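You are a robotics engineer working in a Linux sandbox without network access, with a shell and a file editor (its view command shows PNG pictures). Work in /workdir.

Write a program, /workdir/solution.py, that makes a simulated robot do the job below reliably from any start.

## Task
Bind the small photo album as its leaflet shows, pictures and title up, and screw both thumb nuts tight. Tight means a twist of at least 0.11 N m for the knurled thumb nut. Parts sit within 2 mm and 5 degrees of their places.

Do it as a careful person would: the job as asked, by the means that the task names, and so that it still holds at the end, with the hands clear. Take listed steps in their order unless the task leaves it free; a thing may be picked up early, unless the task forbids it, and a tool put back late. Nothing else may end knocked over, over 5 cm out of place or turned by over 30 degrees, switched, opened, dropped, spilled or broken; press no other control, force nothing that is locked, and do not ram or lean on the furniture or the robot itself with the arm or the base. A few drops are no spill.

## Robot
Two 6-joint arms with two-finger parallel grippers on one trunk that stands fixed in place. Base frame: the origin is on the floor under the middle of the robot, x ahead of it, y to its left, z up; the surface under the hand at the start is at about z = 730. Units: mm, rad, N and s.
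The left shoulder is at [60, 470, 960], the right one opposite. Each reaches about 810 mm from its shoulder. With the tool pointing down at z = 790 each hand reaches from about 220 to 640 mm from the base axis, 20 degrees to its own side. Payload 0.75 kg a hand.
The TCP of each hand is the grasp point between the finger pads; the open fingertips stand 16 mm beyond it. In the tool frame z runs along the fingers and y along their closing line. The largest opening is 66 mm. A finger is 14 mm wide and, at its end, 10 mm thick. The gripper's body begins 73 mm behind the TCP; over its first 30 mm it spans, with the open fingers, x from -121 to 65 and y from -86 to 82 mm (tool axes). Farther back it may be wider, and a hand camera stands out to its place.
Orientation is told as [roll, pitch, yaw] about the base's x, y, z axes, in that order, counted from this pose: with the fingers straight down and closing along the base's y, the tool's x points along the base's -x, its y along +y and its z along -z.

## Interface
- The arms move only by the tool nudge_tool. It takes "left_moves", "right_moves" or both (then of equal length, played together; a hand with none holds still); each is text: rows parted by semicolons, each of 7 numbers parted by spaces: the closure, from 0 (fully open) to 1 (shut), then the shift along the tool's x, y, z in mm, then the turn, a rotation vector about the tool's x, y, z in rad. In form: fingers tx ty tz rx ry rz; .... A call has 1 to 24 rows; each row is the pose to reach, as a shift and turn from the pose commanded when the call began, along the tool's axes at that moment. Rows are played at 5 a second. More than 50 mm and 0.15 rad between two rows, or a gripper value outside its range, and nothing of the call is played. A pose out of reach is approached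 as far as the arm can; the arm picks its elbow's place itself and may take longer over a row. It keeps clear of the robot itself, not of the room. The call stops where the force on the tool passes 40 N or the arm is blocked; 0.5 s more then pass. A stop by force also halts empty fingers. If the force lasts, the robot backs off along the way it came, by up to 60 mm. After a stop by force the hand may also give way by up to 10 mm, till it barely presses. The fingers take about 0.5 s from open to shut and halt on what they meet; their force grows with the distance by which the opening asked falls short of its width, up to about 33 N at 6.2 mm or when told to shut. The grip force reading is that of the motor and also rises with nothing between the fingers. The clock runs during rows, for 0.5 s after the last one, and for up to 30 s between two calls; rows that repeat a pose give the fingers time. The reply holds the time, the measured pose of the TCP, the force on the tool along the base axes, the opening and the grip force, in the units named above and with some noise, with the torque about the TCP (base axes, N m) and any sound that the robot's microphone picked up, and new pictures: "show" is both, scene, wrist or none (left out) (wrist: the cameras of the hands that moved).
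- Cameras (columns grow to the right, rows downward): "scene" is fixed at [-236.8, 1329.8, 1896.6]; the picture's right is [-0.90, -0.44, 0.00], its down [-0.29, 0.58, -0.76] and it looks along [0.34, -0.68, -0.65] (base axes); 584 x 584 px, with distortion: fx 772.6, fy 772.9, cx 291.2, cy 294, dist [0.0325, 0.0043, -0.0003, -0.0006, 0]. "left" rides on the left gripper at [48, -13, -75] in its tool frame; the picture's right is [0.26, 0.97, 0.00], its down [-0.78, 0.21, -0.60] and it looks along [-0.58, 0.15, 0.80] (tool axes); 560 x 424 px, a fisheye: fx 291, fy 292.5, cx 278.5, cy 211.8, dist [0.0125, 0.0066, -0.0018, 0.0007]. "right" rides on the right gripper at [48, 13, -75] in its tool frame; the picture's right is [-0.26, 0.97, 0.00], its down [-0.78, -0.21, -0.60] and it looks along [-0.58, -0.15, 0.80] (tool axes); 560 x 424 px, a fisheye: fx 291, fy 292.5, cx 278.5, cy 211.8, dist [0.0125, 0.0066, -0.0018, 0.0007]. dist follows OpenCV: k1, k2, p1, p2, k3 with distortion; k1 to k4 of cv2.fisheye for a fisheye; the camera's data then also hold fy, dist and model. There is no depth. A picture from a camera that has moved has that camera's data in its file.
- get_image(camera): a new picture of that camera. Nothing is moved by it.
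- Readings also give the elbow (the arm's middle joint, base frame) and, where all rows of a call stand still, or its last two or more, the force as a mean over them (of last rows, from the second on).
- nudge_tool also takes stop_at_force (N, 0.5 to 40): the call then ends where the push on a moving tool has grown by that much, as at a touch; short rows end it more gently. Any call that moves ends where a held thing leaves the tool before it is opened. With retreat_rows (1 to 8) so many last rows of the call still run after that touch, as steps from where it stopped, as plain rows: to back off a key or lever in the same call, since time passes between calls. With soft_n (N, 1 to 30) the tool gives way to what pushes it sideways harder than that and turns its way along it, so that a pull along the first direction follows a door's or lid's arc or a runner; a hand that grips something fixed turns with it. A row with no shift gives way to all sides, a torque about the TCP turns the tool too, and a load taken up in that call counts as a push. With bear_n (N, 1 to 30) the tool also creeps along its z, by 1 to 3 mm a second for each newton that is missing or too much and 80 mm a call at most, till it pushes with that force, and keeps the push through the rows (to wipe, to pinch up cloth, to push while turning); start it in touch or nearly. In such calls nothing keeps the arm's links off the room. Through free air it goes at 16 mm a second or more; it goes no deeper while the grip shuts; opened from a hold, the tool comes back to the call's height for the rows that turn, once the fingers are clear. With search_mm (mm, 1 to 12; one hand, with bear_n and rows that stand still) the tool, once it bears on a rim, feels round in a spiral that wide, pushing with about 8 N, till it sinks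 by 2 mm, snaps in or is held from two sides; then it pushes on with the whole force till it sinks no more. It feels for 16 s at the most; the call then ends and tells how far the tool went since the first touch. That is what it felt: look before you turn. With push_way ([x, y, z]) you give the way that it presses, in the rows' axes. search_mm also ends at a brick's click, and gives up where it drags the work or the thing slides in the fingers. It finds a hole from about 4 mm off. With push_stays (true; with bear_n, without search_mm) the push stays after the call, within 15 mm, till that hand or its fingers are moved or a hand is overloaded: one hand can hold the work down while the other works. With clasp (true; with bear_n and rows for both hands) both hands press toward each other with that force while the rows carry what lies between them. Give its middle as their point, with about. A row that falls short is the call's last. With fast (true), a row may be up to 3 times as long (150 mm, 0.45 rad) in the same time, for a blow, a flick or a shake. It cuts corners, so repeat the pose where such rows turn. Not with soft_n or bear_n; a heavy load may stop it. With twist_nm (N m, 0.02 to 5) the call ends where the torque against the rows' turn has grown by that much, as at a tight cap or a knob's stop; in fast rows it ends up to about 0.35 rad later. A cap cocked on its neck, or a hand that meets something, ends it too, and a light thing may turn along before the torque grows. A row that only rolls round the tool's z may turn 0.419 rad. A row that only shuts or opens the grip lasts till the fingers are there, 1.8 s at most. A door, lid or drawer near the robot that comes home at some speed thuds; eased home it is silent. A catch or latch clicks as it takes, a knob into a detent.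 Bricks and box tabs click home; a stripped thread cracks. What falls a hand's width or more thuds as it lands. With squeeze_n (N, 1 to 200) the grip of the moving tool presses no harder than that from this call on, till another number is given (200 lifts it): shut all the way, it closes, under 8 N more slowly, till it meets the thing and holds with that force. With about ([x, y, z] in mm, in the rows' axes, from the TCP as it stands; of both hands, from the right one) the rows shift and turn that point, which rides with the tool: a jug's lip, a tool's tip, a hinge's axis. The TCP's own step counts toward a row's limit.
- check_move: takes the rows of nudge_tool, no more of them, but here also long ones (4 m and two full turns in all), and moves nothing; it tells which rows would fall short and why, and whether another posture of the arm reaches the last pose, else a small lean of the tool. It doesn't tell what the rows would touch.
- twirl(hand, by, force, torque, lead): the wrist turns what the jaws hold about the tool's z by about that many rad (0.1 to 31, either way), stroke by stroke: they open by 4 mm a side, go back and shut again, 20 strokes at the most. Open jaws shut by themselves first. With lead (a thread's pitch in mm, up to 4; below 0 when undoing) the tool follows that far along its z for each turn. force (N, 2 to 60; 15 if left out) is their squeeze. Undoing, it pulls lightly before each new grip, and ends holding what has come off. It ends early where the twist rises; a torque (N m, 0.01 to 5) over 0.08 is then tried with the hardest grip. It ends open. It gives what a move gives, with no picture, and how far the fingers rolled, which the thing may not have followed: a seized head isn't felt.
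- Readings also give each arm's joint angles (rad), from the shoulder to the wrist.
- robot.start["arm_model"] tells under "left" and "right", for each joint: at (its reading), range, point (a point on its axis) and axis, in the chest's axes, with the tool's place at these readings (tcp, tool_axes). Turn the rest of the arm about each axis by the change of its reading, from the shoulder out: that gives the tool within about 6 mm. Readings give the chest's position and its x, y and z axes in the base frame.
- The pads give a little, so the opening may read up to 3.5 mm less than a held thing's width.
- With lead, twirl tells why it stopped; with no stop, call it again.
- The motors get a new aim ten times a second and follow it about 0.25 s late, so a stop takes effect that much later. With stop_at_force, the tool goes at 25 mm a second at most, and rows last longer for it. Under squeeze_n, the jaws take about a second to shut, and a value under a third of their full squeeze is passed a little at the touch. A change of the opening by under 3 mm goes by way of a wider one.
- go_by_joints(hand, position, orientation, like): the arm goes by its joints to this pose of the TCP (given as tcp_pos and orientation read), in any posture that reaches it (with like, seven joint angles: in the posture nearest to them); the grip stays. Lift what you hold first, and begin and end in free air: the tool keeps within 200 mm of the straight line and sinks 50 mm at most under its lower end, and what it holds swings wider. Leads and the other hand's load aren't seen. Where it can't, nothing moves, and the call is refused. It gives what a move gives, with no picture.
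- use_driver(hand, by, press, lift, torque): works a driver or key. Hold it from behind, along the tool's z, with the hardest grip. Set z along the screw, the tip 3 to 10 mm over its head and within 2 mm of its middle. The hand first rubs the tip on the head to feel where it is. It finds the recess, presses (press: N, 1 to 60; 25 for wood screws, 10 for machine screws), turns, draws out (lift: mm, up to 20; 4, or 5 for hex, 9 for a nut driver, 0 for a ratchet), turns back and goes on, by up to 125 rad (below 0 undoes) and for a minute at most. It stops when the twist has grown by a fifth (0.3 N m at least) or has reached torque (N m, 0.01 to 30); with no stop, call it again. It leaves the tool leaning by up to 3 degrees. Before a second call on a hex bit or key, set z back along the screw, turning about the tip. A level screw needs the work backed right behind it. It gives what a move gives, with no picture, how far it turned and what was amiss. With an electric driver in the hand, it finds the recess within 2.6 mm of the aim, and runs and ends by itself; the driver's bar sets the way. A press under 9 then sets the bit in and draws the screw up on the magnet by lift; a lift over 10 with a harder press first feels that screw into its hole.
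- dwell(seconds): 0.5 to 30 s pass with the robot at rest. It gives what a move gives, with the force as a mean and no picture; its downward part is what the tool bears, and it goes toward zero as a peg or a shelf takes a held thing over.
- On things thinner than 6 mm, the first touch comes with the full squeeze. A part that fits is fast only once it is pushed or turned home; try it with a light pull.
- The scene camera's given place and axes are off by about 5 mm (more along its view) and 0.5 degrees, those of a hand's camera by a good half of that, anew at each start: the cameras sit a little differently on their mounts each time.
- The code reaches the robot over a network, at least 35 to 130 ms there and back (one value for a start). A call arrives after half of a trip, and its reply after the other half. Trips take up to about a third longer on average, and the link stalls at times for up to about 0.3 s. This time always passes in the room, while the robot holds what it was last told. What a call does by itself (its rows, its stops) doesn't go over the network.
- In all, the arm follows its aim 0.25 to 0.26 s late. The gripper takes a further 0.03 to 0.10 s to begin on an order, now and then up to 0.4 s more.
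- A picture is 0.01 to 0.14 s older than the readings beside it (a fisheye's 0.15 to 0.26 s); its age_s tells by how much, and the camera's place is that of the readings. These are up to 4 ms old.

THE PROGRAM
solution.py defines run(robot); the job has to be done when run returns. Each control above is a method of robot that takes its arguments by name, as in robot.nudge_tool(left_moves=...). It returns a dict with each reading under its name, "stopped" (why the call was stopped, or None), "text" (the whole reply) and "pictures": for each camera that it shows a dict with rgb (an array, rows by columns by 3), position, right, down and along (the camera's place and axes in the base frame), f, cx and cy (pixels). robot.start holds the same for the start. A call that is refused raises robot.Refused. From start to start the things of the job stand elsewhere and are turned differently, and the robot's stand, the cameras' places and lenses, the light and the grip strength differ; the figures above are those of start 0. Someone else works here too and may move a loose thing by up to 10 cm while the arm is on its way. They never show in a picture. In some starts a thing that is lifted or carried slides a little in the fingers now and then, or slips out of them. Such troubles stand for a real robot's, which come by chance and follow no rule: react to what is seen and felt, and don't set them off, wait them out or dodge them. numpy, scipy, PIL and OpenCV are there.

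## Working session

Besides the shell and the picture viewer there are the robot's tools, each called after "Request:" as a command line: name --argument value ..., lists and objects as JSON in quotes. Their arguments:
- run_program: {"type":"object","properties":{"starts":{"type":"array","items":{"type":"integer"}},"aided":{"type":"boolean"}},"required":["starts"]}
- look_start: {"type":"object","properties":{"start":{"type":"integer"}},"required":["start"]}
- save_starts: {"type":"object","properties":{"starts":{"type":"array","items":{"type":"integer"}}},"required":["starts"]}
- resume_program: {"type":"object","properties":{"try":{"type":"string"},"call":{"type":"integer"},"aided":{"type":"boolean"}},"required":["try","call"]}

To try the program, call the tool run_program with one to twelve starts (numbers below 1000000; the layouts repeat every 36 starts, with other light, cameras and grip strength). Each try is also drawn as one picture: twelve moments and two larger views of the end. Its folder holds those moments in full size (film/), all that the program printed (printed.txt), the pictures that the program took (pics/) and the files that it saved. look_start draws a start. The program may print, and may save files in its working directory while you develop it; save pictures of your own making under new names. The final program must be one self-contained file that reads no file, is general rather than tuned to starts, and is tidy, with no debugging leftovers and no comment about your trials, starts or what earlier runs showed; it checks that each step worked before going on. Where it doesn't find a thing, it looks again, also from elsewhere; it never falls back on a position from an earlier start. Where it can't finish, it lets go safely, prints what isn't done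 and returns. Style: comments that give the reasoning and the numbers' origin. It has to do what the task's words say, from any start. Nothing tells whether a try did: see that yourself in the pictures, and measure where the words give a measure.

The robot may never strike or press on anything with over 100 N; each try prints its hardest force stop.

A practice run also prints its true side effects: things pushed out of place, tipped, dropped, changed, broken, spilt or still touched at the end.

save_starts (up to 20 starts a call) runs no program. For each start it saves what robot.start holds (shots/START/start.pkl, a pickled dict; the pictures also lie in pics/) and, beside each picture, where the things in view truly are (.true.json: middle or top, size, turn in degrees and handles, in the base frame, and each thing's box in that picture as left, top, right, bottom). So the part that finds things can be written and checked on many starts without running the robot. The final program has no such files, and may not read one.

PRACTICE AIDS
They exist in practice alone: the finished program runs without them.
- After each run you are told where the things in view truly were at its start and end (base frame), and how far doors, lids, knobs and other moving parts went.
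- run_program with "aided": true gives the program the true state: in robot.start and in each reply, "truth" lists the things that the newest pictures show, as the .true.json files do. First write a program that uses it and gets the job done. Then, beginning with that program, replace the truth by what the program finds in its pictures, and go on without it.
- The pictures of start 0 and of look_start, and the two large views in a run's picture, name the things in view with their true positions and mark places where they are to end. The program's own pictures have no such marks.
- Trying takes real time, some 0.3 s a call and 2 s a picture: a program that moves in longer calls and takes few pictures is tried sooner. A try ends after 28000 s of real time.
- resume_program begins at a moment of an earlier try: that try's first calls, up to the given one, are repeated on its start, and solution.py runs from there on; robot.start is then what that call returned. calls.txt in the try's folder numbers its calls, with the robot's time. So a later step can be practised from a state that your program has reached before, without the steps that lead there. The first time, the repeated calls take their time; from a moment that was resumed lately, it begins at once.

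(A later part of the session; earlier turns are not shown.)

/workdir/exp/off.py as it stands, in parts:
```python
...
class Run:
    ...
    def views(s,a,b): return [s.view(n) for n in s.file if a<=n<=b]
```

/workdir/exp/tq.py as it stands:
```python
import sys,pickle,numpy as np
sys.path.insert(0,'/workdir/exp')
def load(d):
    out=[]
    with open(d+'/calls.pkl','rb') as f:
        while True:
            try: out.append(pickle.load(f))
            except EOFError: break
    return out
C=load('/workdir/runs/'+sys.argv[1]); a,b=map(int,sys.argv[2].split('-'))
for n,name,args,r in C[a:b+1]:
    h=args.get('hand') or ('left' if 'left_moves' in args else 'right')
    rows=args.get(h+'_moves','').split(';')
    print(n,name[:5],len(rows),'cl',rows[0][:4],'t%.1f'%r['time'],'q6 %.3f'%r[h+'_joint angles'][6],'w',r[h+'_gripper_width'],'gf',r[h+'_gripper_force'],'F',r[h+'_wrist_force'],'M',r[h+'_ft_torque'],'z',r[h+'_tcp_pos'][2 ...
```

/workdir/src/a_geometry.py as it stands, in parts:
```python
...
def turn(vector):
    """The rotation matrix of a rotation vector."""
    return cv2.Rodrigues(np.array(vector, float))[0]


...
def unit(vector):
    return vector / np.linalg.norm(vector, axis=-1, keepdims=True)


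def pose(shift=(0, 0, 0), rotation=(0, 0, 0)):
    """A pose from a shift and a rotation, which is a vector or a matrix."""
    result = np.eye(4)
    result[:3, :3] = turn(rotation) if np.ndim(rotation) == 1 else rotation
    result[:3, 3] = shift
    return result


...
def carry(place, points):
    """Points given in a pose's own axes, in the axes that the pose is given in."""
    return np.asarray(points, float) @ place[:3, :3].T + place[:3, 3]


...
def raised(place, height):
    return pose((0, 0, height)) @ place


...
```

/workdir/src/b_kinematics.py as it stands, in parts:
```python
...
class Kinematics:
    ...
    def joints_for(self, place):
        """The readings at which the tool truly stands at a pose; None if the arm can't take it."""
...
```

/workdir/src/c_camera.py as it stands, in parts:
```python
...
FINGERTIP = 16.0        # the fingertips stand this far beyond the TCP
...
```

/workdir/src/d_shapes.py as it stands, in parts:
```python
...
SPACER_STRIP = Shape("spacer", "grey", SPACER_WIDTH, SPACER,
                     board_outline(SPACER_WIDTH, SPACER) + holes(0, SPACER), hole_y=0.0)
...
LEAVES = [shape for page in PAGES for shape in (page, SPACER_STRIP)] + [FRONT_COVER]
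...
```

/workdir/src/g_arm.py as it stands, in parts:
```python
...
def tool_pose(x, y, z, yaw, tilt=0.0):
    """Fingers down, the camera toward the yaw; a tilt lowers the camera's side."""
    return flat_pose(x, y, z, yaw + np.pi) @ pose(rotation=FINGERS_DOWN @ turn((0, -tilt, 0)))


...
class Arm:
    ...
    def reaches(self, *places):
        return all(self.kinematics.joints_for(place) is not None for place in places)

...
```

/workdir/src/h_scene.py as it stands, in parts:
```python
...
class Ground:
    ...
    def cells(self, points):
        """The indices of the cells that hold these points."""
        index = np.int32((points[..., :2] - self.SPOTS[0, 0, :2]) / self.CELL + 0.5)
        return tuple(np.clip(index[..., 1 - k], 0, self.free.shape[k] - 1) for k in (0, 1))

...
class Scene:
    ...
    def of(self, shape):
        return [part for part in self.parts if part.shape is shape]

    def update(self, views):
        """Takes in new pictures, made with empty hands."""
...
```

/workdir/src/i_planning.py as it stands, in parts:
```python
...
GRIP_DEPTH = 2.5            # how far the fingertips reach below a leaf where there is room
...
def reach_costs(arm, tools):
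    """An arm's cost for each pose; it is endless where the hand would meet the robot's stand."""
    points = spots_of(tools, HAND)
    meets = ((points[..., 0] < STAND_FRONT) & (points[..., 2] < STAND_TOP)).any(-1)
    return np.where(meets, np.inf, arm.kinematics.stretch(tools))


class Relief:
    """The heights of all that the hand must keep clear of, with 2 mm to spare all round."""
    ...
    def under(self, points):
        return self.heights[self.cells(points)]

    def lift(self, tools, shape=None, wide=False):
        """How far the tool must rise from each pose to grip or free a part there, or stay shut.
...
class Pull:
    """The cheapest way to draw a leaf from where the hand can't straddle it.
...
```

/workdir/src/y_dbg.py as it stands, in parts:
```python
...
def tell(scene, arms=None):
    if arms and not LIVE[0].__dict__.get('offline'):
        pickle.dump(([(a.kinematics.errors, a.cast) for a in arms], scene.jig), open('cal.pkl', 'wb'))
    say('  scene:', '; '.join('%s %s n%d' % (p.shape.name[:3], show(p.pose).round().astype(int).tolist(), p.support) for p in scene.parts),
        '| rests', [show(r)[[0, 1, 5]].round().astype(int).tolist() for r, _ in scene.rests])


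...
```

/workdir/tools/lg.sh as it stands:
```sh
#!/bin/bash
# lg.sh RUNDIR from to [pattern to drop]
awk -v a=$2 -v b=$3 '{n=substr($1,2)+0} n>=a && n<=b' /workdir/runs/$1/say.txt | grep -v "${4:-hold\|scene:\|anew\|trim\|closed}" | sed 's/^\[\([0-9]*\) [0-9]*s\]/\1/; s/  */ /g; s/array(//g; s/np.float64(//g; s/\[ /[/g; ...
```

View /tmp/a.png

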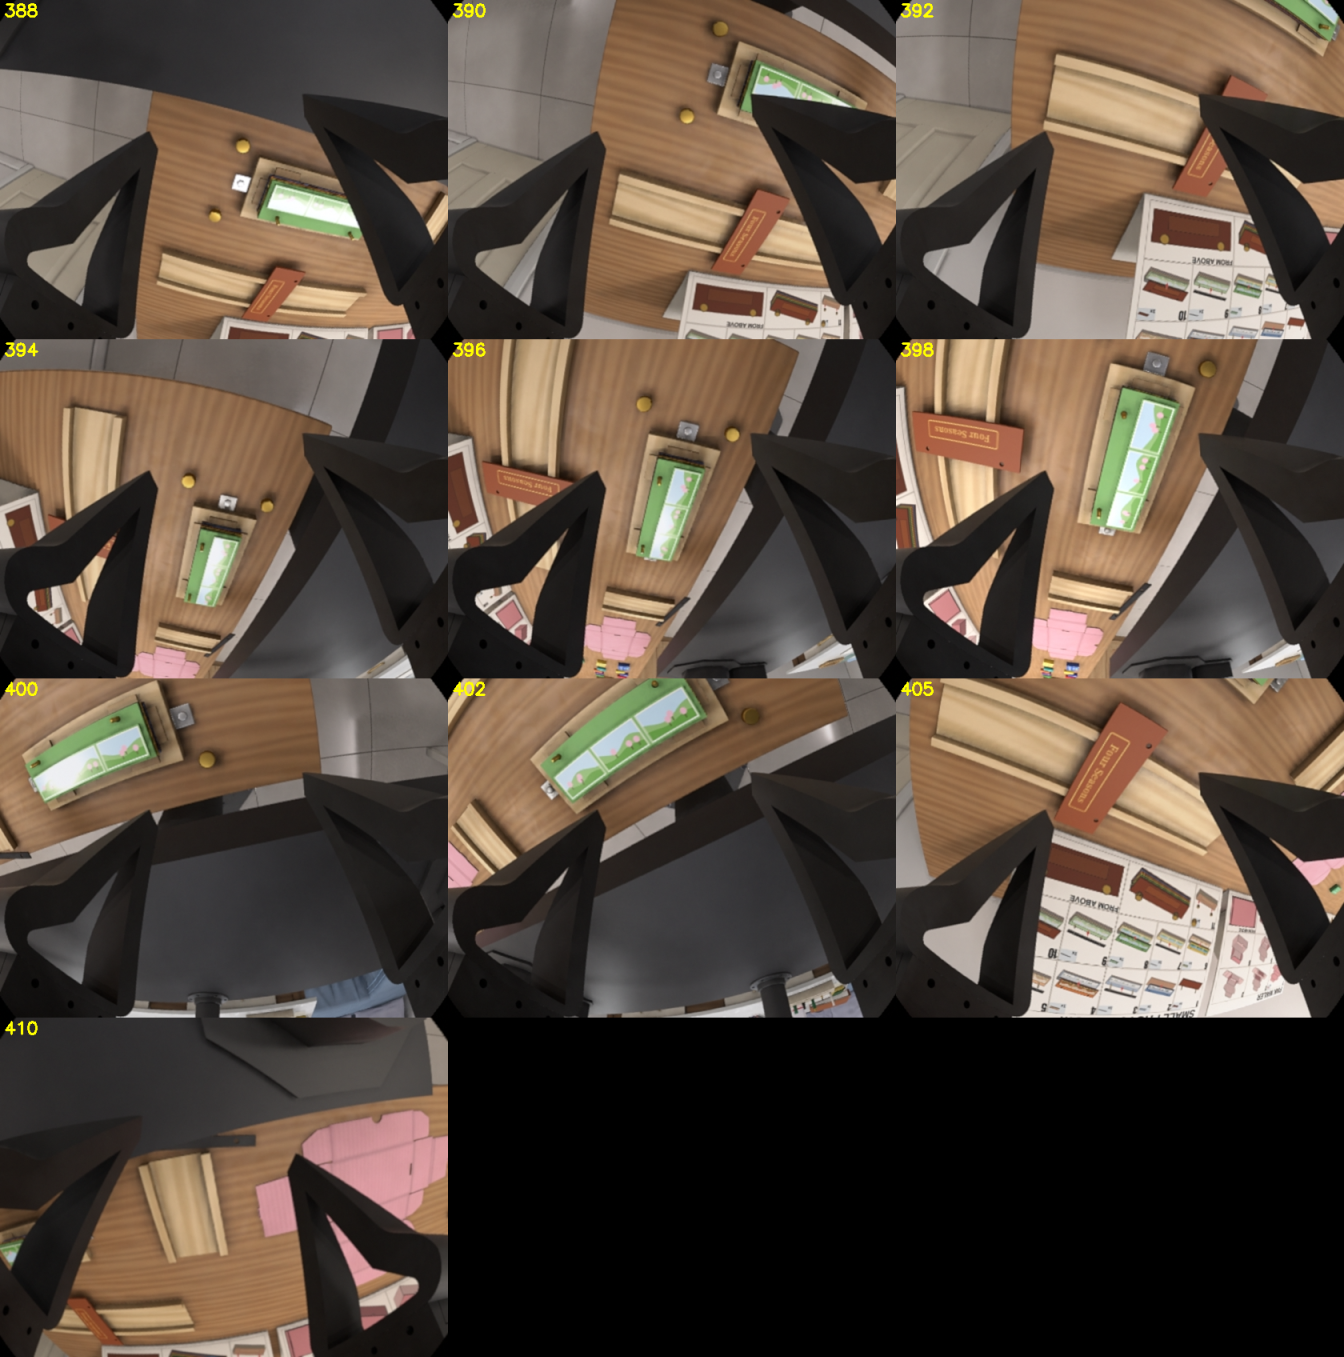

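```bash
cd /workdir && for x in "12 183-190" "14 312-319" "4 386-392" "9 129-135" "9 208-214"; do set -- $x; echo "== $1"; python exp/tq.py 026_start$1 $2 | cut -c1-150; done; W=200 tools/lg.sh 026_start12 165 215 'scene\|trim'; W=200 tools/lg.sh 026_start9 112 160 'scene\|trim'
```

```text
== 12
183 nudge 4 cl 0.62 t373.8 q6 2.466 w 25.8 gf 0.1 F [2.2, -0.9, 0.7] M [-0.03, 0.03, -0.02] z 759.3  
184 nudge 4 cl 0.62 t375.2 q6 2.457 w 25.8 gf 0.1 F [0.7, -1.4, 0.3] M [0.14, 0.03, 0.0] z 758.7  
185 nudge 5 cl 0.62 t376.9 q6 2.492 w 24.3 gf 0.0 F [-6.1, 1.8, 24.2] M [0.14, -0.05, 0.01] z 748.3  
186 nudge 3 cl 1.00 t377.7 q6 2.492 w 18.5 gf 0.0 F [-0.3, 0.7, 0.3] M [-0.18, -0.05, -0.01] z 748.4 stopped in row 1 (left hand): the force on the to
187 go_by 1 cl  t378.5 q6 2.492 w 18.5 gf 0.2 F [-2.5, 3.3, -0.9] M [-0.18, -0.11, -0.05] z 748.5  
188 nudge 3 cl 0.59 t379.7 q6 2.491 w 26.9 gf 0.0 F [1.0, -0.8, -2.6] M [0.17, 0.05, 0.02] z 748.5  
189 nudge 8 cl 0.59 t382.0 q6 2.293 w 26.9 gf 0.0 F [-1.3, 0.8, -6.2] M [-0.11, -0.12, -0.07] z 876.4  
190 nudge 3 cl 0.00 t383.4 q6 2.292 w 66.4 gf 0.1 F [-0.6, -0.8, -6.1] M [-0.04, -0.04, -0.03] z 877.3  
== 14
312 nudge 4 cl 0.62 t605.0 q6 -2.470 w 25.2 gf 0.1 F [-3.5, 1.3, 2.0] M [-0.07, -0.2, 0.02] z 756.9  
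313 nudge 4 cl 0.62 t606.4 q6 -2.468 w 25.2 gf 0.1 F [-2.2, 0.0, 1.9] M [0.01, 0.11, -0.05] z 756.2  
314 nudge 5 cl 0.62 t608.0 q6 -2.470 w 25.2 gf 0.0 F [-8.9, 2.0, 7.2] M [-0.03, -0.13, 0.02] z 745.9  
315 nudge 3 cl 1.00 t608.9 q6 -2.464 w 14.0 gf 32.8 F [5.5, -1.2, 2.5] M [-0.01, 0.32, 0.06] z 745.9 stopped in row 1 (left hand): the force on the to
316 go_by 1 cl  t609.8 q6 -2.464 w 13.9 gf 33.2 F [-0.8, 0.3, -0.2] M [-0.1, -0.19, 0.04] z 746.0  
317 nudge 3 cl 0.59 t611.2 q6 -2.464 w 26.8 gf 0.1 F [-0.3, 0.4, -1.5] M [-0.09, -0.14, 0.02] z 746.2  
318 nudge 8 cl 0.59 t613.5 q6 -2.471 w 26.8 gf 0.0 F [-1.0, 0.9, -5.1] M [-0.07, -0.22, 0.0] z 874.2  
319 nudge 3 cl 0.00 t615.1 q6 -2.471 w 66.0 gf 0.0 F [-0.8, 0.8, -4.2] M [0.0, -0.25, -0.02] z 876.2  
== 4
386 nudge 4 cl 0.62 t714.3 q6 -2.854 w 25.7 gf 0.1 F [-4.4, 1.2, 4.6] M [-0.14, 0.08, -0.05] z 753.2  
387 nudge 4 cl 0.62 t715.7 q6 -2.862 w 25.7 gf 0.2 F [-2.1, -0.4, 2.1] M [0.09, -0.07, 0.05] z 752.4  
388 nudge 5 cl 0.62 t717.3 q6 -2.916 w 26.2 gf 2.0 F [-7.0, 5.2, 21.9] M [0.26, 0.26, -0.15] z 741.7  
389 nudge 3 cl 1.00 t718.1 q6 -2.915 w 21.0 gf 2.7 F [1.2, -2.8, 2.7] M [0.0, -0.23, 0.13] z 741.7 stopped in row 1 (left hand): the force on the tool
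390 go_by 1 cl  t718.9 q6 -2.908 w 19.6 gf 0.0 F [-3.8, -0.3, 0.6] M [0.11, -0.14, 0.04] z 741.8  
391 nudge 3 cl 0.58 t720.5 q6 -2.913 w 27.9 gf 0.1 F [-1.3, 0.0, -3.4] M [-0.07, 0.01, 0.02] z 741.9  
392 nudge 8 cl 0.58 t722.8 q6 -2.356 w 27.9 gf 0.0 F [-0.8, -1.6, -5.9] M [0.09, -0.15, 0.12] z 866.0  
== 9
129 nudge 4 cl 0.62 t301.9 q6 -2.391 w 25.1 gf 0.1 F [0.9, -0.3, 2.8] M [0.03, 0.2, -0.02] z 760.1  
130 nudge 4 cl 0.62 t303.4 q6 -2.395 w 25.1 gf 0.1 F [1.2, -0.1, 2.5] M [-0.03, -0.06, 0.03] z 759.3  
131 nudge 5 cl 0.62 t305.0 q6 -2.398 w 23.8 gf 0.1 F [-2.0, 1.8, 13.4] M [-0.05, 0.15, -0.07] z 746.6  
132 nudge 3 cl 1.00 t305.9 q6 -2.405 w 13.9 gf 27.2 F [-2.3, -0.2, 4.2] M [0.0, -0.21, 0.01] z 746.9 stopped in row 1 (left hand): the force on the to
133 go_by 1 cl  t307.3 q6 -2.409 w 14.9 gf 2.6 F [1.7, -0.3, -1.0] M [0.01, 0.22, -0.04] z 747.1  
134 nudge 3 cl 0.59 t308.5 q6 -2.409 w 26.7 gf 0.1 F [3.0, -0.4, -1.0] M [0.03, 0.2, -0.1] z 747.2  
135 nudge 8 cl 0.59 t310.8 q6 -2.379 w 26.7 gf 0.0 F [0.3, 0.2, -4.5] M [-0.07, -0.19, 0.03] z 874.3  
== 9
208 nudge 4 cl 1.00 t441.0 q6 -0.436 w 56.9 gf 27.5 F [-1.2, -3.3, 0.6] M [0.04, -0.07, 0.02] z 793.3  
209 nudge 4 cl 1.00 t442.4 q6 -0.436 w 56.9 gf 27.3 F [-2.5, -4.3, 1.5] M [-0.17, 0.01, 0.0] z 795.2  
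210 nudge 4 cl 1.00 t443.8 q6 -0.436 w 56.9 gf 27.2 F [0.6, 1.3, 0.2] M [0.16, -0.1, 0.02] z 794.4  
211 nudge 5 cl 1.00 t445.9 q6 -0.433 w 0.0 gf 19.7 F [-1.8, -3.3, 0.0] M [0.16, -0.1, 0.01] z 783.1 stopped in row 5 (right hand): the held thing left
212 go_by 1 cl  t446.7 q6 -0.433 w 0.0 gf 19.6 F [2.4, 6.4, -1.1] M [-0.16, 0.03, 0.0] z 783.1  
213 nudge 3 cl 1.00 t447.9 q6 -0.433 w 0.0 gf 20.1 F [2.0, 7.5, -0.3] M [-0.21, 0.02, 0.05] z 783.1  
214 nudge 6 cl 1.00 t449.8 q6 -0.436 w 0.0 gf 19.5 F [-0.4, -1.3, -5.3] M [0.19, -0.12, 0.01] z 868.6  
168 PLACED orange page ([-0.8, 0.7, -0.6, 0.7, 0. , 0.1]), 253, 0.76))
168 DONE orange page
171 PLAN Grasp spacer left cost 2.1 at [300.5 336.1 730.1 -3.1 0.6 79.6] n150 off 15 tilt 14 ask 3 lift 2.2 direct
177 anew Grasp spacer left cost 2.2 at [300.3 336.5 729.3 -2.8 0. 79.2] n157 off 15 tilt 15 ask 3 lift 3.1 direct
185 down [-1. 1.7 -1.1 0.2 -0.3 0.4]
186 ! nudge_tool stopped in row 1 (left hand): the force on the tool passed its limit at 40 N 
186 SETBACK the left hand was stopped in row 1 (left hand): the force on the tool passed its limit at 40 N 
197 PLAN Grasp spacer left cost 4.1 at [436.5 321.3 739.5 13.7 4.9 66.3] n196 off 25 tilt 20 ask 14 lift 0.0 
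204 anew Grasp spacer left cost 3.2 at [298.9 337.7 729.4 -12. -0.3 78.6] n266 off 15 tilt -20 ask -12 lift 3.1 direct
204 PLAN Grasp spacer left cost 2.4 at [298.9 337.7 729.4 -12. -0.3 78.6] n266 off 15 tilt -20 ask -12 lift 3.1 direct
211 anew Grasp spacer left cost 2.3 at [300.1 336.4 730.2 -11.6 0.1 78.7] n184 off 15 tilt -20 ask -12 lift 2.3 direct
117 PLACED blue page ([-0.3, 0.2, -0.2, 0.3, -0.2, -0.3]), 248, 0.77))
117 DONE blue page
117 PLAN Grasp spacer left cost 0.6 at [463. 408.7 729.6 0.8 -0.1 38.7] n131 off 25 tilt 5 ask 1 lift 2.8 direct
126 anew Grasp spacer left cost 0.6 at [463.2 408.7 729.4 1. -0.3 38.6] n193 off 25 tilt 5 ask 1 lift 3.0 direct
131 down [-0.8 -0.3 -0.1 0.1 -0.1 0.3]
132 ! nudge_tool stopped in row 1 (left hand): the force on the tool passed its limit at 40 N 
132 SETBACK the left hand was stopped in row 1 (left hand): the force on the tool passed its limit at 40 N 
142 PLAN Grasp spacer left cost 0.9 at [463. 408.3 728.7 2.1 -0.1 37.5] n278 off 15 tilt -10 ask -2 lift 3.8 direct
148 anew Grasp spacer left cost 0.7 at [463.2 408.1 729.8 2.2 -0.1 37.6] n194 off 15 tilt -10 ask -2 lift 2.7 direct
152 down [0.8 1.7 -0.1 -0.2 0.3 -0.6]
153 closed 14.1 [0.6 0.1 -0.2 0.2 0.2 -0.3]
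155 hold [0.5 0.2 -0.5 0. 0.1 -0.1] n69 0.84 14.1
160 hold [-0.2 0. -2.1 0. 2.8 0.1] n64 0.81 14.0
```

```bash
cd /workdir/exp && cat > t8.py <<'EOF'
from off import *
R=Run('026_start8'); sc=R.scene; sc.stacked=LEAVES[:7]
sc.update(R.views(385,427)); tell(sc)
part=sc.of(SPACER_STRIP)[0]; relief=Relief(sc,part)
across, lengths = unit(np.cross(part.pose[:3, 0], (0, 0, 1))), np.arange(0, 81, 5.0)
for side, offset, swerve, tilt in itertools.product((-1, 1), (-75, -60, -45, 45, 60, 75),(-0.4, 0, 0.4), (0.55, 0.7)):
    back, front = carry(part.pose, [(offset, way * part.shape.width / 2, 0) for way in (side, -side)])
    way = turn((0, 0, swerve)) @ across * side
    if way[0]<0: continue
    hook = back - across * side * (6 + 10 * abs(swerve)) - (0, 0, GRIP_DEPTH)
    tool = tool_pose(*hook, np.arctan2(way[1], way[0]), tilt) @ pose((-7, 0, -FINGERTIP))
    lifts = relief.lift(np.array([pose(way * length) @ tool for length in lengths]))
    ahead = relief.under(front + (lengths + 3)[:, None] * way)
    count = np.cumprod((lifts < GRIP_DEPTH + 2) & (ahead < front[2] + 4)).sum()
    print(offset,swerve,tilt,hook,count,lifts[:3],ahead[:3],sc.ground.table[sc.ground.cells(hook)],reach_costs(R.arms[0],raised(tool,lifts[0])[None]))
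EOF
python t8.py
```

```text
  scene: spa [201, 322, 732, -7, -2, 77] n235; fro [498, 6, 747, -2, 0, -3] n520; thu [231, -129, 728, 1, 1, 0] n109; thu [344, -139, 729, 3, -1, 0] n104 | rests [[499, 4, 87], [289, 291, 174]]
-75 -0.4 0.55 [166.7 252.7 726.4] 17 [3.6 3.6 3.6] [730. 730. 730.] 0.0 [inf]
-75 -0.4 0.7 [166.7 252.7 726.4] 12 [3.6 3.6 3.6] [730. 730. 730.] 0.0 [inf]
-75 0 0.55 [170.6 251.7 726.4] 5 [3.6 3.6 3.6] [730. 730. 730.] 0.0 [inf]
-75 0 0.7 [170.6 251.7 726.4] 5 [3.6 3.6 3.6] [730. 730. 730.] 0.0 [inf]
-75 0.4 0.55 [166.7 252.7 726.4] 4 [3.6 3.6 3.6] [730. 730. 730.] 0.0 [inf]
-75 0.4 0.7 [166.7 252.7 726.4] 4 [3.6 3.6 3.6] [730. 730. 730.] 0.0 [inf]
-60 -0.4 0.55 [170.1 267.3 726.8] 2 [3.2 3.2 3.2] [730. 730. 746.] 0.0 [inf]
-60 -0.4 0.7 [170.1 267.3 726.8] 2 [3.2 3.2 3.2] [730. 730. 746.] 0.0 [inf]
-60 0 0.55 [174.  266.4 726.8] 2 [3.2 3.2 3.2] [730. 730. 746.] 0.0 [inf]
-60 0 0.7 [174.  266.4 726.8] 2 [3.2 3.2 3.2] [730. 730. 746.] 0.0 [inf]
-60 0.4 0.55 [170.1 267.3 726.8] 2 [3.2 3.2 3.2] [730. 730. 746.] 0.0 [inf]
-60 0.4 0.7 [170.1 267.3 726.8] 2 [3.2 3.2 3.2] [730. 730. 746.] 0.0 [inf]
-45 -0.4 0.55 [173.5 281.9 727.3] 2 [2.7 2.7 2.7] [730. 730. 736.] 0.0 [inf]
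-45 -0.4 0.7 [173.5 281.9 727.3] 2 [2.7 2.7 2.7] [730. 730. 736.] 0.0 [inf]
-45 0 0.55 [177.3 281.  727.3] 2 [2.7 2.7 2.7] [730. 730. 736.] 0.0 [inf]
-45 0 0.7 [177.3 281.  727.3] 2 [2.7 2.7 2.7] [730. 730. 736.] 0.0 [inf]
-45 0.4 0.55 [173.5 281.9 727.3] 2 [2.7 2.7 2.7] [730. 730. 736.] 0.0 [inf]
-45 0.4 0.7 [173.5 281.9 727.3] 2 [2.7 2.7 2.7] [730. 730. 736.] 0.0 [inf]
45 -0.4 0.55 [193.8 369.5 730.2] 6 [0. 0. 0.] [730. 730. 730.] 1.0 [inf]
45 -0.4 0.7 [193.8 369.5 730.2] 5 [0. 0. 0.] [730. 730. 730.] 1.0 [inf]
45 0 0.55 [197.7 368.6 730.2] 3 [0. 0. 0.] [730. 730. 730.] 1.0 [0.]
45 0 0.7 [197.7 368.6 730.2] 3 [0. 0. 0.] [730. 730. 730.] 1.0 [0.]
45 0.4 0.55 [193.8 369.5 730.2] 17 [0. 0. 0.] [730. 730. 730.] 1.0 [0.2]
45 0.4 0.7 [193.8 369.5 730.2] 17 [0. 0. 0.] [730. 730. 730.] 1.0 [0.]
60 -0.4 0.55 [197.2 384.1 730.7] 7 [0. 0. 0.] [730. 730. 730.] 1.0 [inf]
60 -0.4 0.7 [197.2 384.1 730.7] 7 [0. 0. 0.] [730. 730. 730.] 1.0 [inf]
60 0 0.55 [201.1 383.2 730.7] 17 [0. 0. 0.] [730. 730. 730.] 1.0 [0.]
60 0 0.7 [201.1 383.2 730.7] 17 [0. 0. 0.] [730. 730. 730.] 1.0 [0.]
60 0.4 0.55 [197.2 384.1 730.7] 17 [0. 0. 0.] [730. 730. 730.] 1.0 [0.2]
60 0.4 0.7 [197.2 384.1 730.7] 17 [0. 0. 0.] [730. 730. 730.] 1.0 [0.]
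75 -0.4 0.55 [200.6 398.7 731.1] 13 [0. 0. 0.] [730. 730. 730.] 1.0 [inf]
75 -0.4 0.7 [200.6 398.7 731.1] 13 [0. 0. 0.] [730. 730. 730.] 1.0 [0.]
75 0 0.55 [204.5 397.8 731.1] 17 [0. 0. 0.] [730. 730. 730.] 1.0 [0.]
75 0 0.7 [204.5 397.8 731.1] 17 [0. 0. 0.] [730. 730. 730.] 1.0 [0.]
75 0.4 0.55 [200.6 398.7 731.1] 17 [0. 0. 0.] [730. 730. 730.] 1.0 [0.1]
75 0.4 0.7 [200.6 398.7 731.1] 17 [0. 0. 0.] [730. 730. 730.] 1.0 [0.]
```

```bash
cd /workdir/exp && cat > t8.py <<'EOF'
from off import *
np.set_printoptions(precision=2)
R=Run('026_start8'); sc=R.scene; sc.stacked=LEAVES[:7]
sc.update(R.views(385,427)); tell(sc)
part=sc.of(SPACER_STRIP)[0]; relief=Relief(sc,part); arm=R.arms[0]; K=arm.kinematics
print(K.limits.T, K.errors)
across, lengths = unit(np.cross(part.pose[:3, 0], (0, 0, 1))), np.arange(0, 81, 5.0)
lim=K.limits.copy()
for side, offset, swerve, tilt in itertools.product((-1, 1), (45, 60, 75),(-0.4, 0, 0.4), (0.55, 0.7)):
    back, front = carry(part.pose, [(offset, way * part.shape.width / 2, 0) for way in (side, -side)])
    way = turn((0, 0, swerve)) @ across * side
    if way[0]<0: continue
    hook = back - across * side * (6 + 10 * abs(swerve)) - (0, 0, GRIP_DEPTH)
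    tool = tool_pose(*hook, np.arctan2(way[1], way[0]), tilt) @ pose((-7, 0, -FINGERTIP))
    K.limits=lim*2
    js=[K.joints_for(t) for t in (tool, pose(way*80)@tool, tool@pose((0,0,-150)))]
    K.limits=lim
    print(offset,swerve,tilt,way,[arm.reaches(t) for t in (tool, pose(way*80)@tool, tool@pose((0,0,-150)))],*js)
u=Pull(sc,R.arms,part,[]);print(u.cost)
EOF
python t8.py
```

```text
  scene: spa [201, 322, 732, -7, -2, 77] n235; fro [498, 6, 747, -2, 0, -3] n520; thu [231, -129, 728, 1, 1, 0] n109; thu [344, -139, 729, 3, -1, 0] n104 | rests [[499, 4, 87], [289, 291, 174]]
[[-3.05 -1.82  0.03 -3.05 -1.83 -3.05]
 [ 3.05  1.22  3.11  3.05  2.2   3.05]] [ 0.03 -0.   -0.   -0.06 -0.02  0.04  0.    0.01 -0.   -0.01 -3.1   3.54  5.42 -0.    0.01 -0.  ]
45 -0.4 0.55 [ 0.81 -0.59  0.  ] [False, False, False] [0.61 0.45 2.39 0.07 0.87 3.1 ] [0.61 0.57 2.08 0.07 1.06 3.1 ] [0.61 0.22 2.05 0.06 1.43 3.1 ]
45 -0.4 0.7 [ 0.81 -0.59  0.  ] [False, False, False] [0.61 0.55 2.28 0.07 1.03 3.1 ] [0.61 0.66 1.96 0.07 1.24 3.1 ] [0.61 0.4  1.89 0.07 1.56 3.1 ]
45 0 0.55 [ 0.97 -0.23  0.  ] [False, False, False] [ 0.45  0.45  2.4   0.24  0.86 -3.09] [ 0.39  0.56  2.1   0.18  1.05 -3.08] [ 0.4   0.21  2.07  0.16  1.42 -3.04]
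45 0 0.7 [ 0.97 -0.23  0.  ] [False, False, False] [ 0.43  0.55  2.29  0.23  1.02 -3.1 ] [ 0.38  0.66  1.98  0.18  1.22 -3.09] [ 0.37  0.39  1.91  0.17  1.55 -3.06]
45 0.4 0.55 [0.99 0.17 0.  ] [False, False, True] [ 0.3   0.43  2.47  0.43  0.79 -3.02] [ 0.18  0.52  2.2   0.3   0.97 -3.  ] [ 0.19  0.15  2.17  0.26  1.37 -2.9 ]
45 0.4 0.7 [0.99 0.17 0.  ] [False, False, True] [ 0.26  0.52  2.37  0.42  0.95 -3.05] [ 0.16  0.62  2.09  0.31  1.14 -3.02] [ 0.14  0.33  2.03  0.28  1.48 -2.95]
60 -0.4 0.55 [ 0.81 -0.59  0.  ] [False, False, False] [0.56 0.44 2.41 0.03 0.86 3.08] [0.57 0.56 2.1  0.04 1.05 3.08] [0.57 0.21 2.08 0.04 1.43 3.07]
60 -0.4 0.7 [ 0.81 -0.59  0.  ] [False, False, False] [0.56 0.54 2.3  0.03 1.02 3.08] [0.57 0.65 1.98 0.04 1.22 3.08] [0.57 0.39 1.92 0.04 1.55 3.08]
60 0 0.55 [ 0.97 -0.23  0.  ] [False, False, False] [ 0.4   0.45  2.41  0.2   0.85 -3.11] [ 0.35  0.56  2.11  0.15  1.04 -3.1 ] [ 0.35  0.21  2.08  0.14  1.42 -3.07]
60 0 0.7 [ 0.97 -0.23  0.  ] [False, False, False] [ 0.38  0.54  2.3   0.2   1.01 -3.12] [ 0.34  0.65  1.99  0.16  1.22 -3.11] [ 0.34  0.39  1.92  0.15  1.55 -3.09]
60 0.4 0.55 [0.99 0.17 0.  ] [False, False, True] [ 0.24  0.43  2.47  0.38  0.8  -3.04] [ 0.14  0.52  2.2   0.27  0.98 -3.02] [ 0.14  0.15  2.16  0.24  1.37 -2.93]
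60 0.4 0.7 [0.99 0.17 0.  ] [False, False, True] [ 0.2   0.52  2.37  0.38  0.95 -3.06] [ 0.11  0.62  2.08  0.28  1.15 -3.04] [ 0.1   0.33  2.02  0.25  1.49 -2.97]
75 -0.4 0.55 [ 0.81 -0.59  0.  ] [False, False, False] [ 0.51  0.44  2.43 -0.01  0.84  3.06] [0.53 0.55 2.13 0.02 1.04 3.06] [0.53 0.19 2.1  0.02 1.42 3.04]
75 -0.4 0.7 [ 0.81 -0.59  0.  ] [False, False, False] [ 0.51  0.54  2.32 -0.01  1.01  3.07] [0.53 0.64 2.01 0.01 1.21 3.06] [0.54 0.38 1.94 0.02 1.54 3.05]
75 0 0.55 [ 0.97 -0.23  0.  ] [False, False, False] [ 0.34  0.44  2.42  0.16  0.85 -3.13] [ 0.31  0.55  2.12  0.13  1.04 -3.13] [ 0.31  0.2   2.09  0.12  1.42 -3.1 ]
75 0 0.7 [ 0.97 -0.23  0.  ] [False, False, False] [0.33 0.54 2.31 0.16 1.01 3.14] [ 0.3   0.65  2.    0.13  1.21 -3.13] [ 0.3   0.38  1.93  0.12  1.55 -3.12]
75 0.4 0.55 [0.99 0.17 0.  ] [False, False, True] [ 0.19  0.42  2.47  0.34  0.8  -3.06] [ 0.09  0.52  2.19  0.24  0.99 -3.04] [ 0.09  0.15  2.16  0.22  1.38 -2.97]
75 0.4 0.7 [0.99 0.17 0.  ] [False, False, False] [ 0.15  0.52  2.37  0.34  0.96 -3.08] [ 0.07  0.62  2.08  0.25  1.15 -3.06] [ 0.06  0.33  2.01  0.23  1.5  -3.  ]
inf
```

```bash
cd /workdir && grep -H "PLAN Pull\|hook" runs/026_*/say.txt | cut -c1-220; echo; grep -h "rider?" runs/026_*/say.txt | awk '{print}' | cut -c1-100 | sort -k7 -n -r | head -40; echo; grep -H "spy\|STOP" runs/026_start{0,1,9,13}/say.txt | sed 's/runs.026_//; s/.say.txt//' | cut -c1-170
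```

```text
runs/026_start13/say.txt:[330 58s] PLAN Pull spacer left cost 8.6 at [257.1 226.  731.3  -5.    0.7  99.3] n182 off -45 tilt 32 ask -1 [78.95 12.93  0.  ]
runs/026_start13/say.txt:[342 60s]   hook [ 2.6  0.1 -3.3 -0.2  0.4  0. ]
runs/026_start5/say.txt:[422 66s] PLAN Pull spacer left cost 6.1 at [247.9 385.2 744.5 -12.   -0.7  81.8] n182 off -75 tilt 32 ask 1 [ 79.17 -11.48   0.  ]
runs/026_start5/say.txt:[433 67s]   hook [ 3.   1.2  0.8 -0.   0.3 -0.1]
runs/026_start7/say.txt:[106 40s] PLAN Pull spacer left cost 5.9 at [202.9 300.6 728.6  -1.4   0.2  90.9] n334 off 45 tilt 32 ask -0 [79.99  1.27  0.  ]
runs/026_start7/say.txt:[116 41s]   hook [ 1.3  1.2 -1.5  0.   0.1  0.1]
runs/026_start7/say.txt:[232 55s] PLAN Pull spacer left cost 6.1 at [245.3 364.2 747.9  18.8   0.1  96.9] n216 off 73 tilt 32 ask -7 [ 76.91 -22.03   0.  ]
runs/026_start7/say.txt:[242 57s]   hook [ 2.1  0.9  0.5 -0.1  0.3 -0.1]
runs/026_start9/say.txt:[375 86s] PLAN Pull spacer left cost 8.0 at [208.2 400.4 738.7   3.7   8.8 115.9] n324 off 73 tilt 32 ask -10 [79.89  4.23  0.  ]
runs/026_start9/say.txt:[385 88s]   hook [ 1.3  0.9  1.1 -0.3  0.4 -0. ]

[79 41s]   rider? spacer up 11 0.36 down 20 0.46
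[202 58s]   rider? spacer up 36 0.35 down 33 0.31
[237 65s]   rider? spacer up 5 0.13 down 13 0.27
[287 59s]   rider? spacer up 8 0.12 down 25 0.30
[94 50s]   rider? spacer up 10 0.09 down 53 0.47
[288 49s]   rider? spacer up 3 0.05 down 5 0.09
[224 51s]   rider? spacer up 2 0.04 down 6 0.07
[124 44s]   rider? spacer up 2 0.04 down 15 0.45
[87 42s]   rider? spacer up 2 0.03 down 5 0.09
[72 35s]   rider? spacer up 0 0.03 down 2 0.15
[343 69s]   rider? spacer up 2 0.02 down 13 0.12
[259 50s]   rider? spacer up 2 0.02 down 6 0.09
[94 50s]   rider? spacer up 0 0.00 down 0 0.00
[87 42s]   rider? spacer up 0 0.00 down 0 0.00
[70 34s]   rider? spacer up 0 0.00 down 5 0.05
[302 55s]   rider? spacer up 0 0.00 down 4 0.07
[302 55s]   rider? spacer up 0 0.00 down 28 0.34
[237 65s]   rider? spacer up 0 0.00 down 2 0.04
[235 50s]   rider? spacer up 0 0.00 down 0 0.00
[224 51s]   rider? spacer up 0 0.00 down 33 0.36

start0:[588 78s]       spy [([307.0, 40.0, 779.0], -136.0)]
start0:[597 78s]      6 STOP [ 0.47  0.21 -1.11] [ 0.74  0.42 -0.52] at -1.66 33.6
start0:[601 78s]       spy [([307.0, 40.0, 778.0], -17.0)]
start0:[610 78s]      7 STOP [ 0.44 -0.49  0.64] [-0.08 -1.    0.32] at 2.79 32.5
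start0:[614 78s]       spy [([306.0, 40.0, 778.0], -17.0)]
start0:[723 82s]       spy [([306.0, 40.0, 778.0], -18.0), ([307.0, 160.0, 779.0], 35.0)]
start0:[731 82s]      6 STOP [0.78 0.27 1.04] [0.67 0.58 1.55] at -2.28 32.5
start0:[735 82s]       spy [([307.0, 40.0, 778.0], -17.0), ([306.0, 160.0, 778.0], 139.0)]
start0:[745 83s]      7 STOP [ 0.26 -0.54 -0.64] [ 0.65 -0.64 -0.45] at 2.50 32.9
start0:[749 83s]       spy [([307.0, 40.0, 778.0], -17.0), ([307.0, 160.0, 778.0], 138.0)]
start1:[619 74s]       spy [([357.0, -109.0, 779.0], 21.0)]
start1:[626 74s]      6 STOP [ 0.   -0.06  0.95] [ 0.21 -0.24  0.77] at -1.83 28.1
start1:[630 74s]       spy [([356.0, -110.0, 778.0], 130.0)]
start1:[636 74s]      7 STOP [0.03 0.04 0.17] [0.62 0.45 0.17] at 2.82 27.9
start1:[640 74s]       spy [([357.0, -109.0, 778.0], 130.0)]
start1:[744 79s]       spy [([357.0, 11.0, 779.0], 111.0), ([357.0, -109.0, 778.0], 131.0)]
start1:[754 79s]      6 STOP [ 1.53  0.89 -2.47] [ 0.75 -0.24 -2.75] at -1.67 27.6
start1:[758 79s]       spy [([357.0, 11.0, 778.0], -131.0), ([357.0, -109.0, 778.0], 131.0)]
start1:[769 79s]      7 STOP [ 0.23  0.24 -0.42] [ 0.73  0.44 -0.52] at 2.80 27.6
start1:[773 79s]       spy [([356.0, 10.0, 778.0], -131.0), ([357.0, -110.0, 778.0], 132.0)]
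start9:[804 135s]       spy [([307.0, -9.0, 779.0], -158.0)]
start9:[813 135s]      6 STOP [-1.33 -0.49 -1.87] [ 1.06  0.14 -1.26] at -1.78 26.8
start9:[817 135s]       spy [([306.0, -10.0, 778.0], -42.0)]
start9:[822 135s]      7 STOP [ 0.12  0.35 -0.46] [-0.67  0.85 -0.55] at 2.81 27.1
start9:[826 135s]       spy [([306.0, -11.0, 778.0], -45.0)]
start9:[942 140s]       spy [([307.0, -11.0, 778.0], -45.0), ([307.0, 109.0, 779.0], 147.0)]
start9:[952 140s]      6 STOP [ 1.03 -0.11 -1.23] [ 1.32 -0.39 -0.34] at -1.68 27.0
start9:[956 140s]       spy [([306.0, -10.0, 778.0], -45.0), ([307.0, 110.0, 778.0], -94.0)]
start9:[963 140s]      7 STOP [ 1.73 -0.57  1.46] [ 1.23 -0.37  1.65] at 2.41 27.1
start9:[967 140s]       spy [([307.0, -10.0, 778.0], -45.0), ([307.0, 110.0, 778.0], -95.0)]
start13:[545 74s]       spy [([357.0, -109.0, 779.0], 35.0)]
start13:[554 74s]      6 STOP [-0.57 -0.08 -1.25] [ 0.74  0.89 -0.77] at -1.26 33.0
start13:[558 74s]       spy [([356.0, -110.0, 778.0], 161.0)]
start13:[564 75s]      7 STOP [-0.38  0.5   0.44] [-0.58  0.59  0.55] at 2.63 32.8
start13:[568 75s]       spy [([356.0, -111.0, 778.0], 159.0)]
start13:[682 79s]       spy [([356.0, 10.0, 779.0], 149.0), ([357.0, -110.0, 778.0], 160.0)]
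start13:[689 79s]      6 STOP [-1.18  0.25  0.19] [-0.99  1.07  0.47] at -1.30 33.5
start13:[693 79s]       spy [([356.0, 10.0, 778.0], -85.0), ([356.0, -110.0, 778.0], 160.0)]
start13:[705 79s]      7 STOP [-0.99  0.53 -1.21] [-0.09  0.35 -1.23] at 2.62 32.7
start13:[709 79s]       spy [([357.0, 10.0, 778.0], -85.0), ([356.0, -110.0, 778.0], 160.0)]
```

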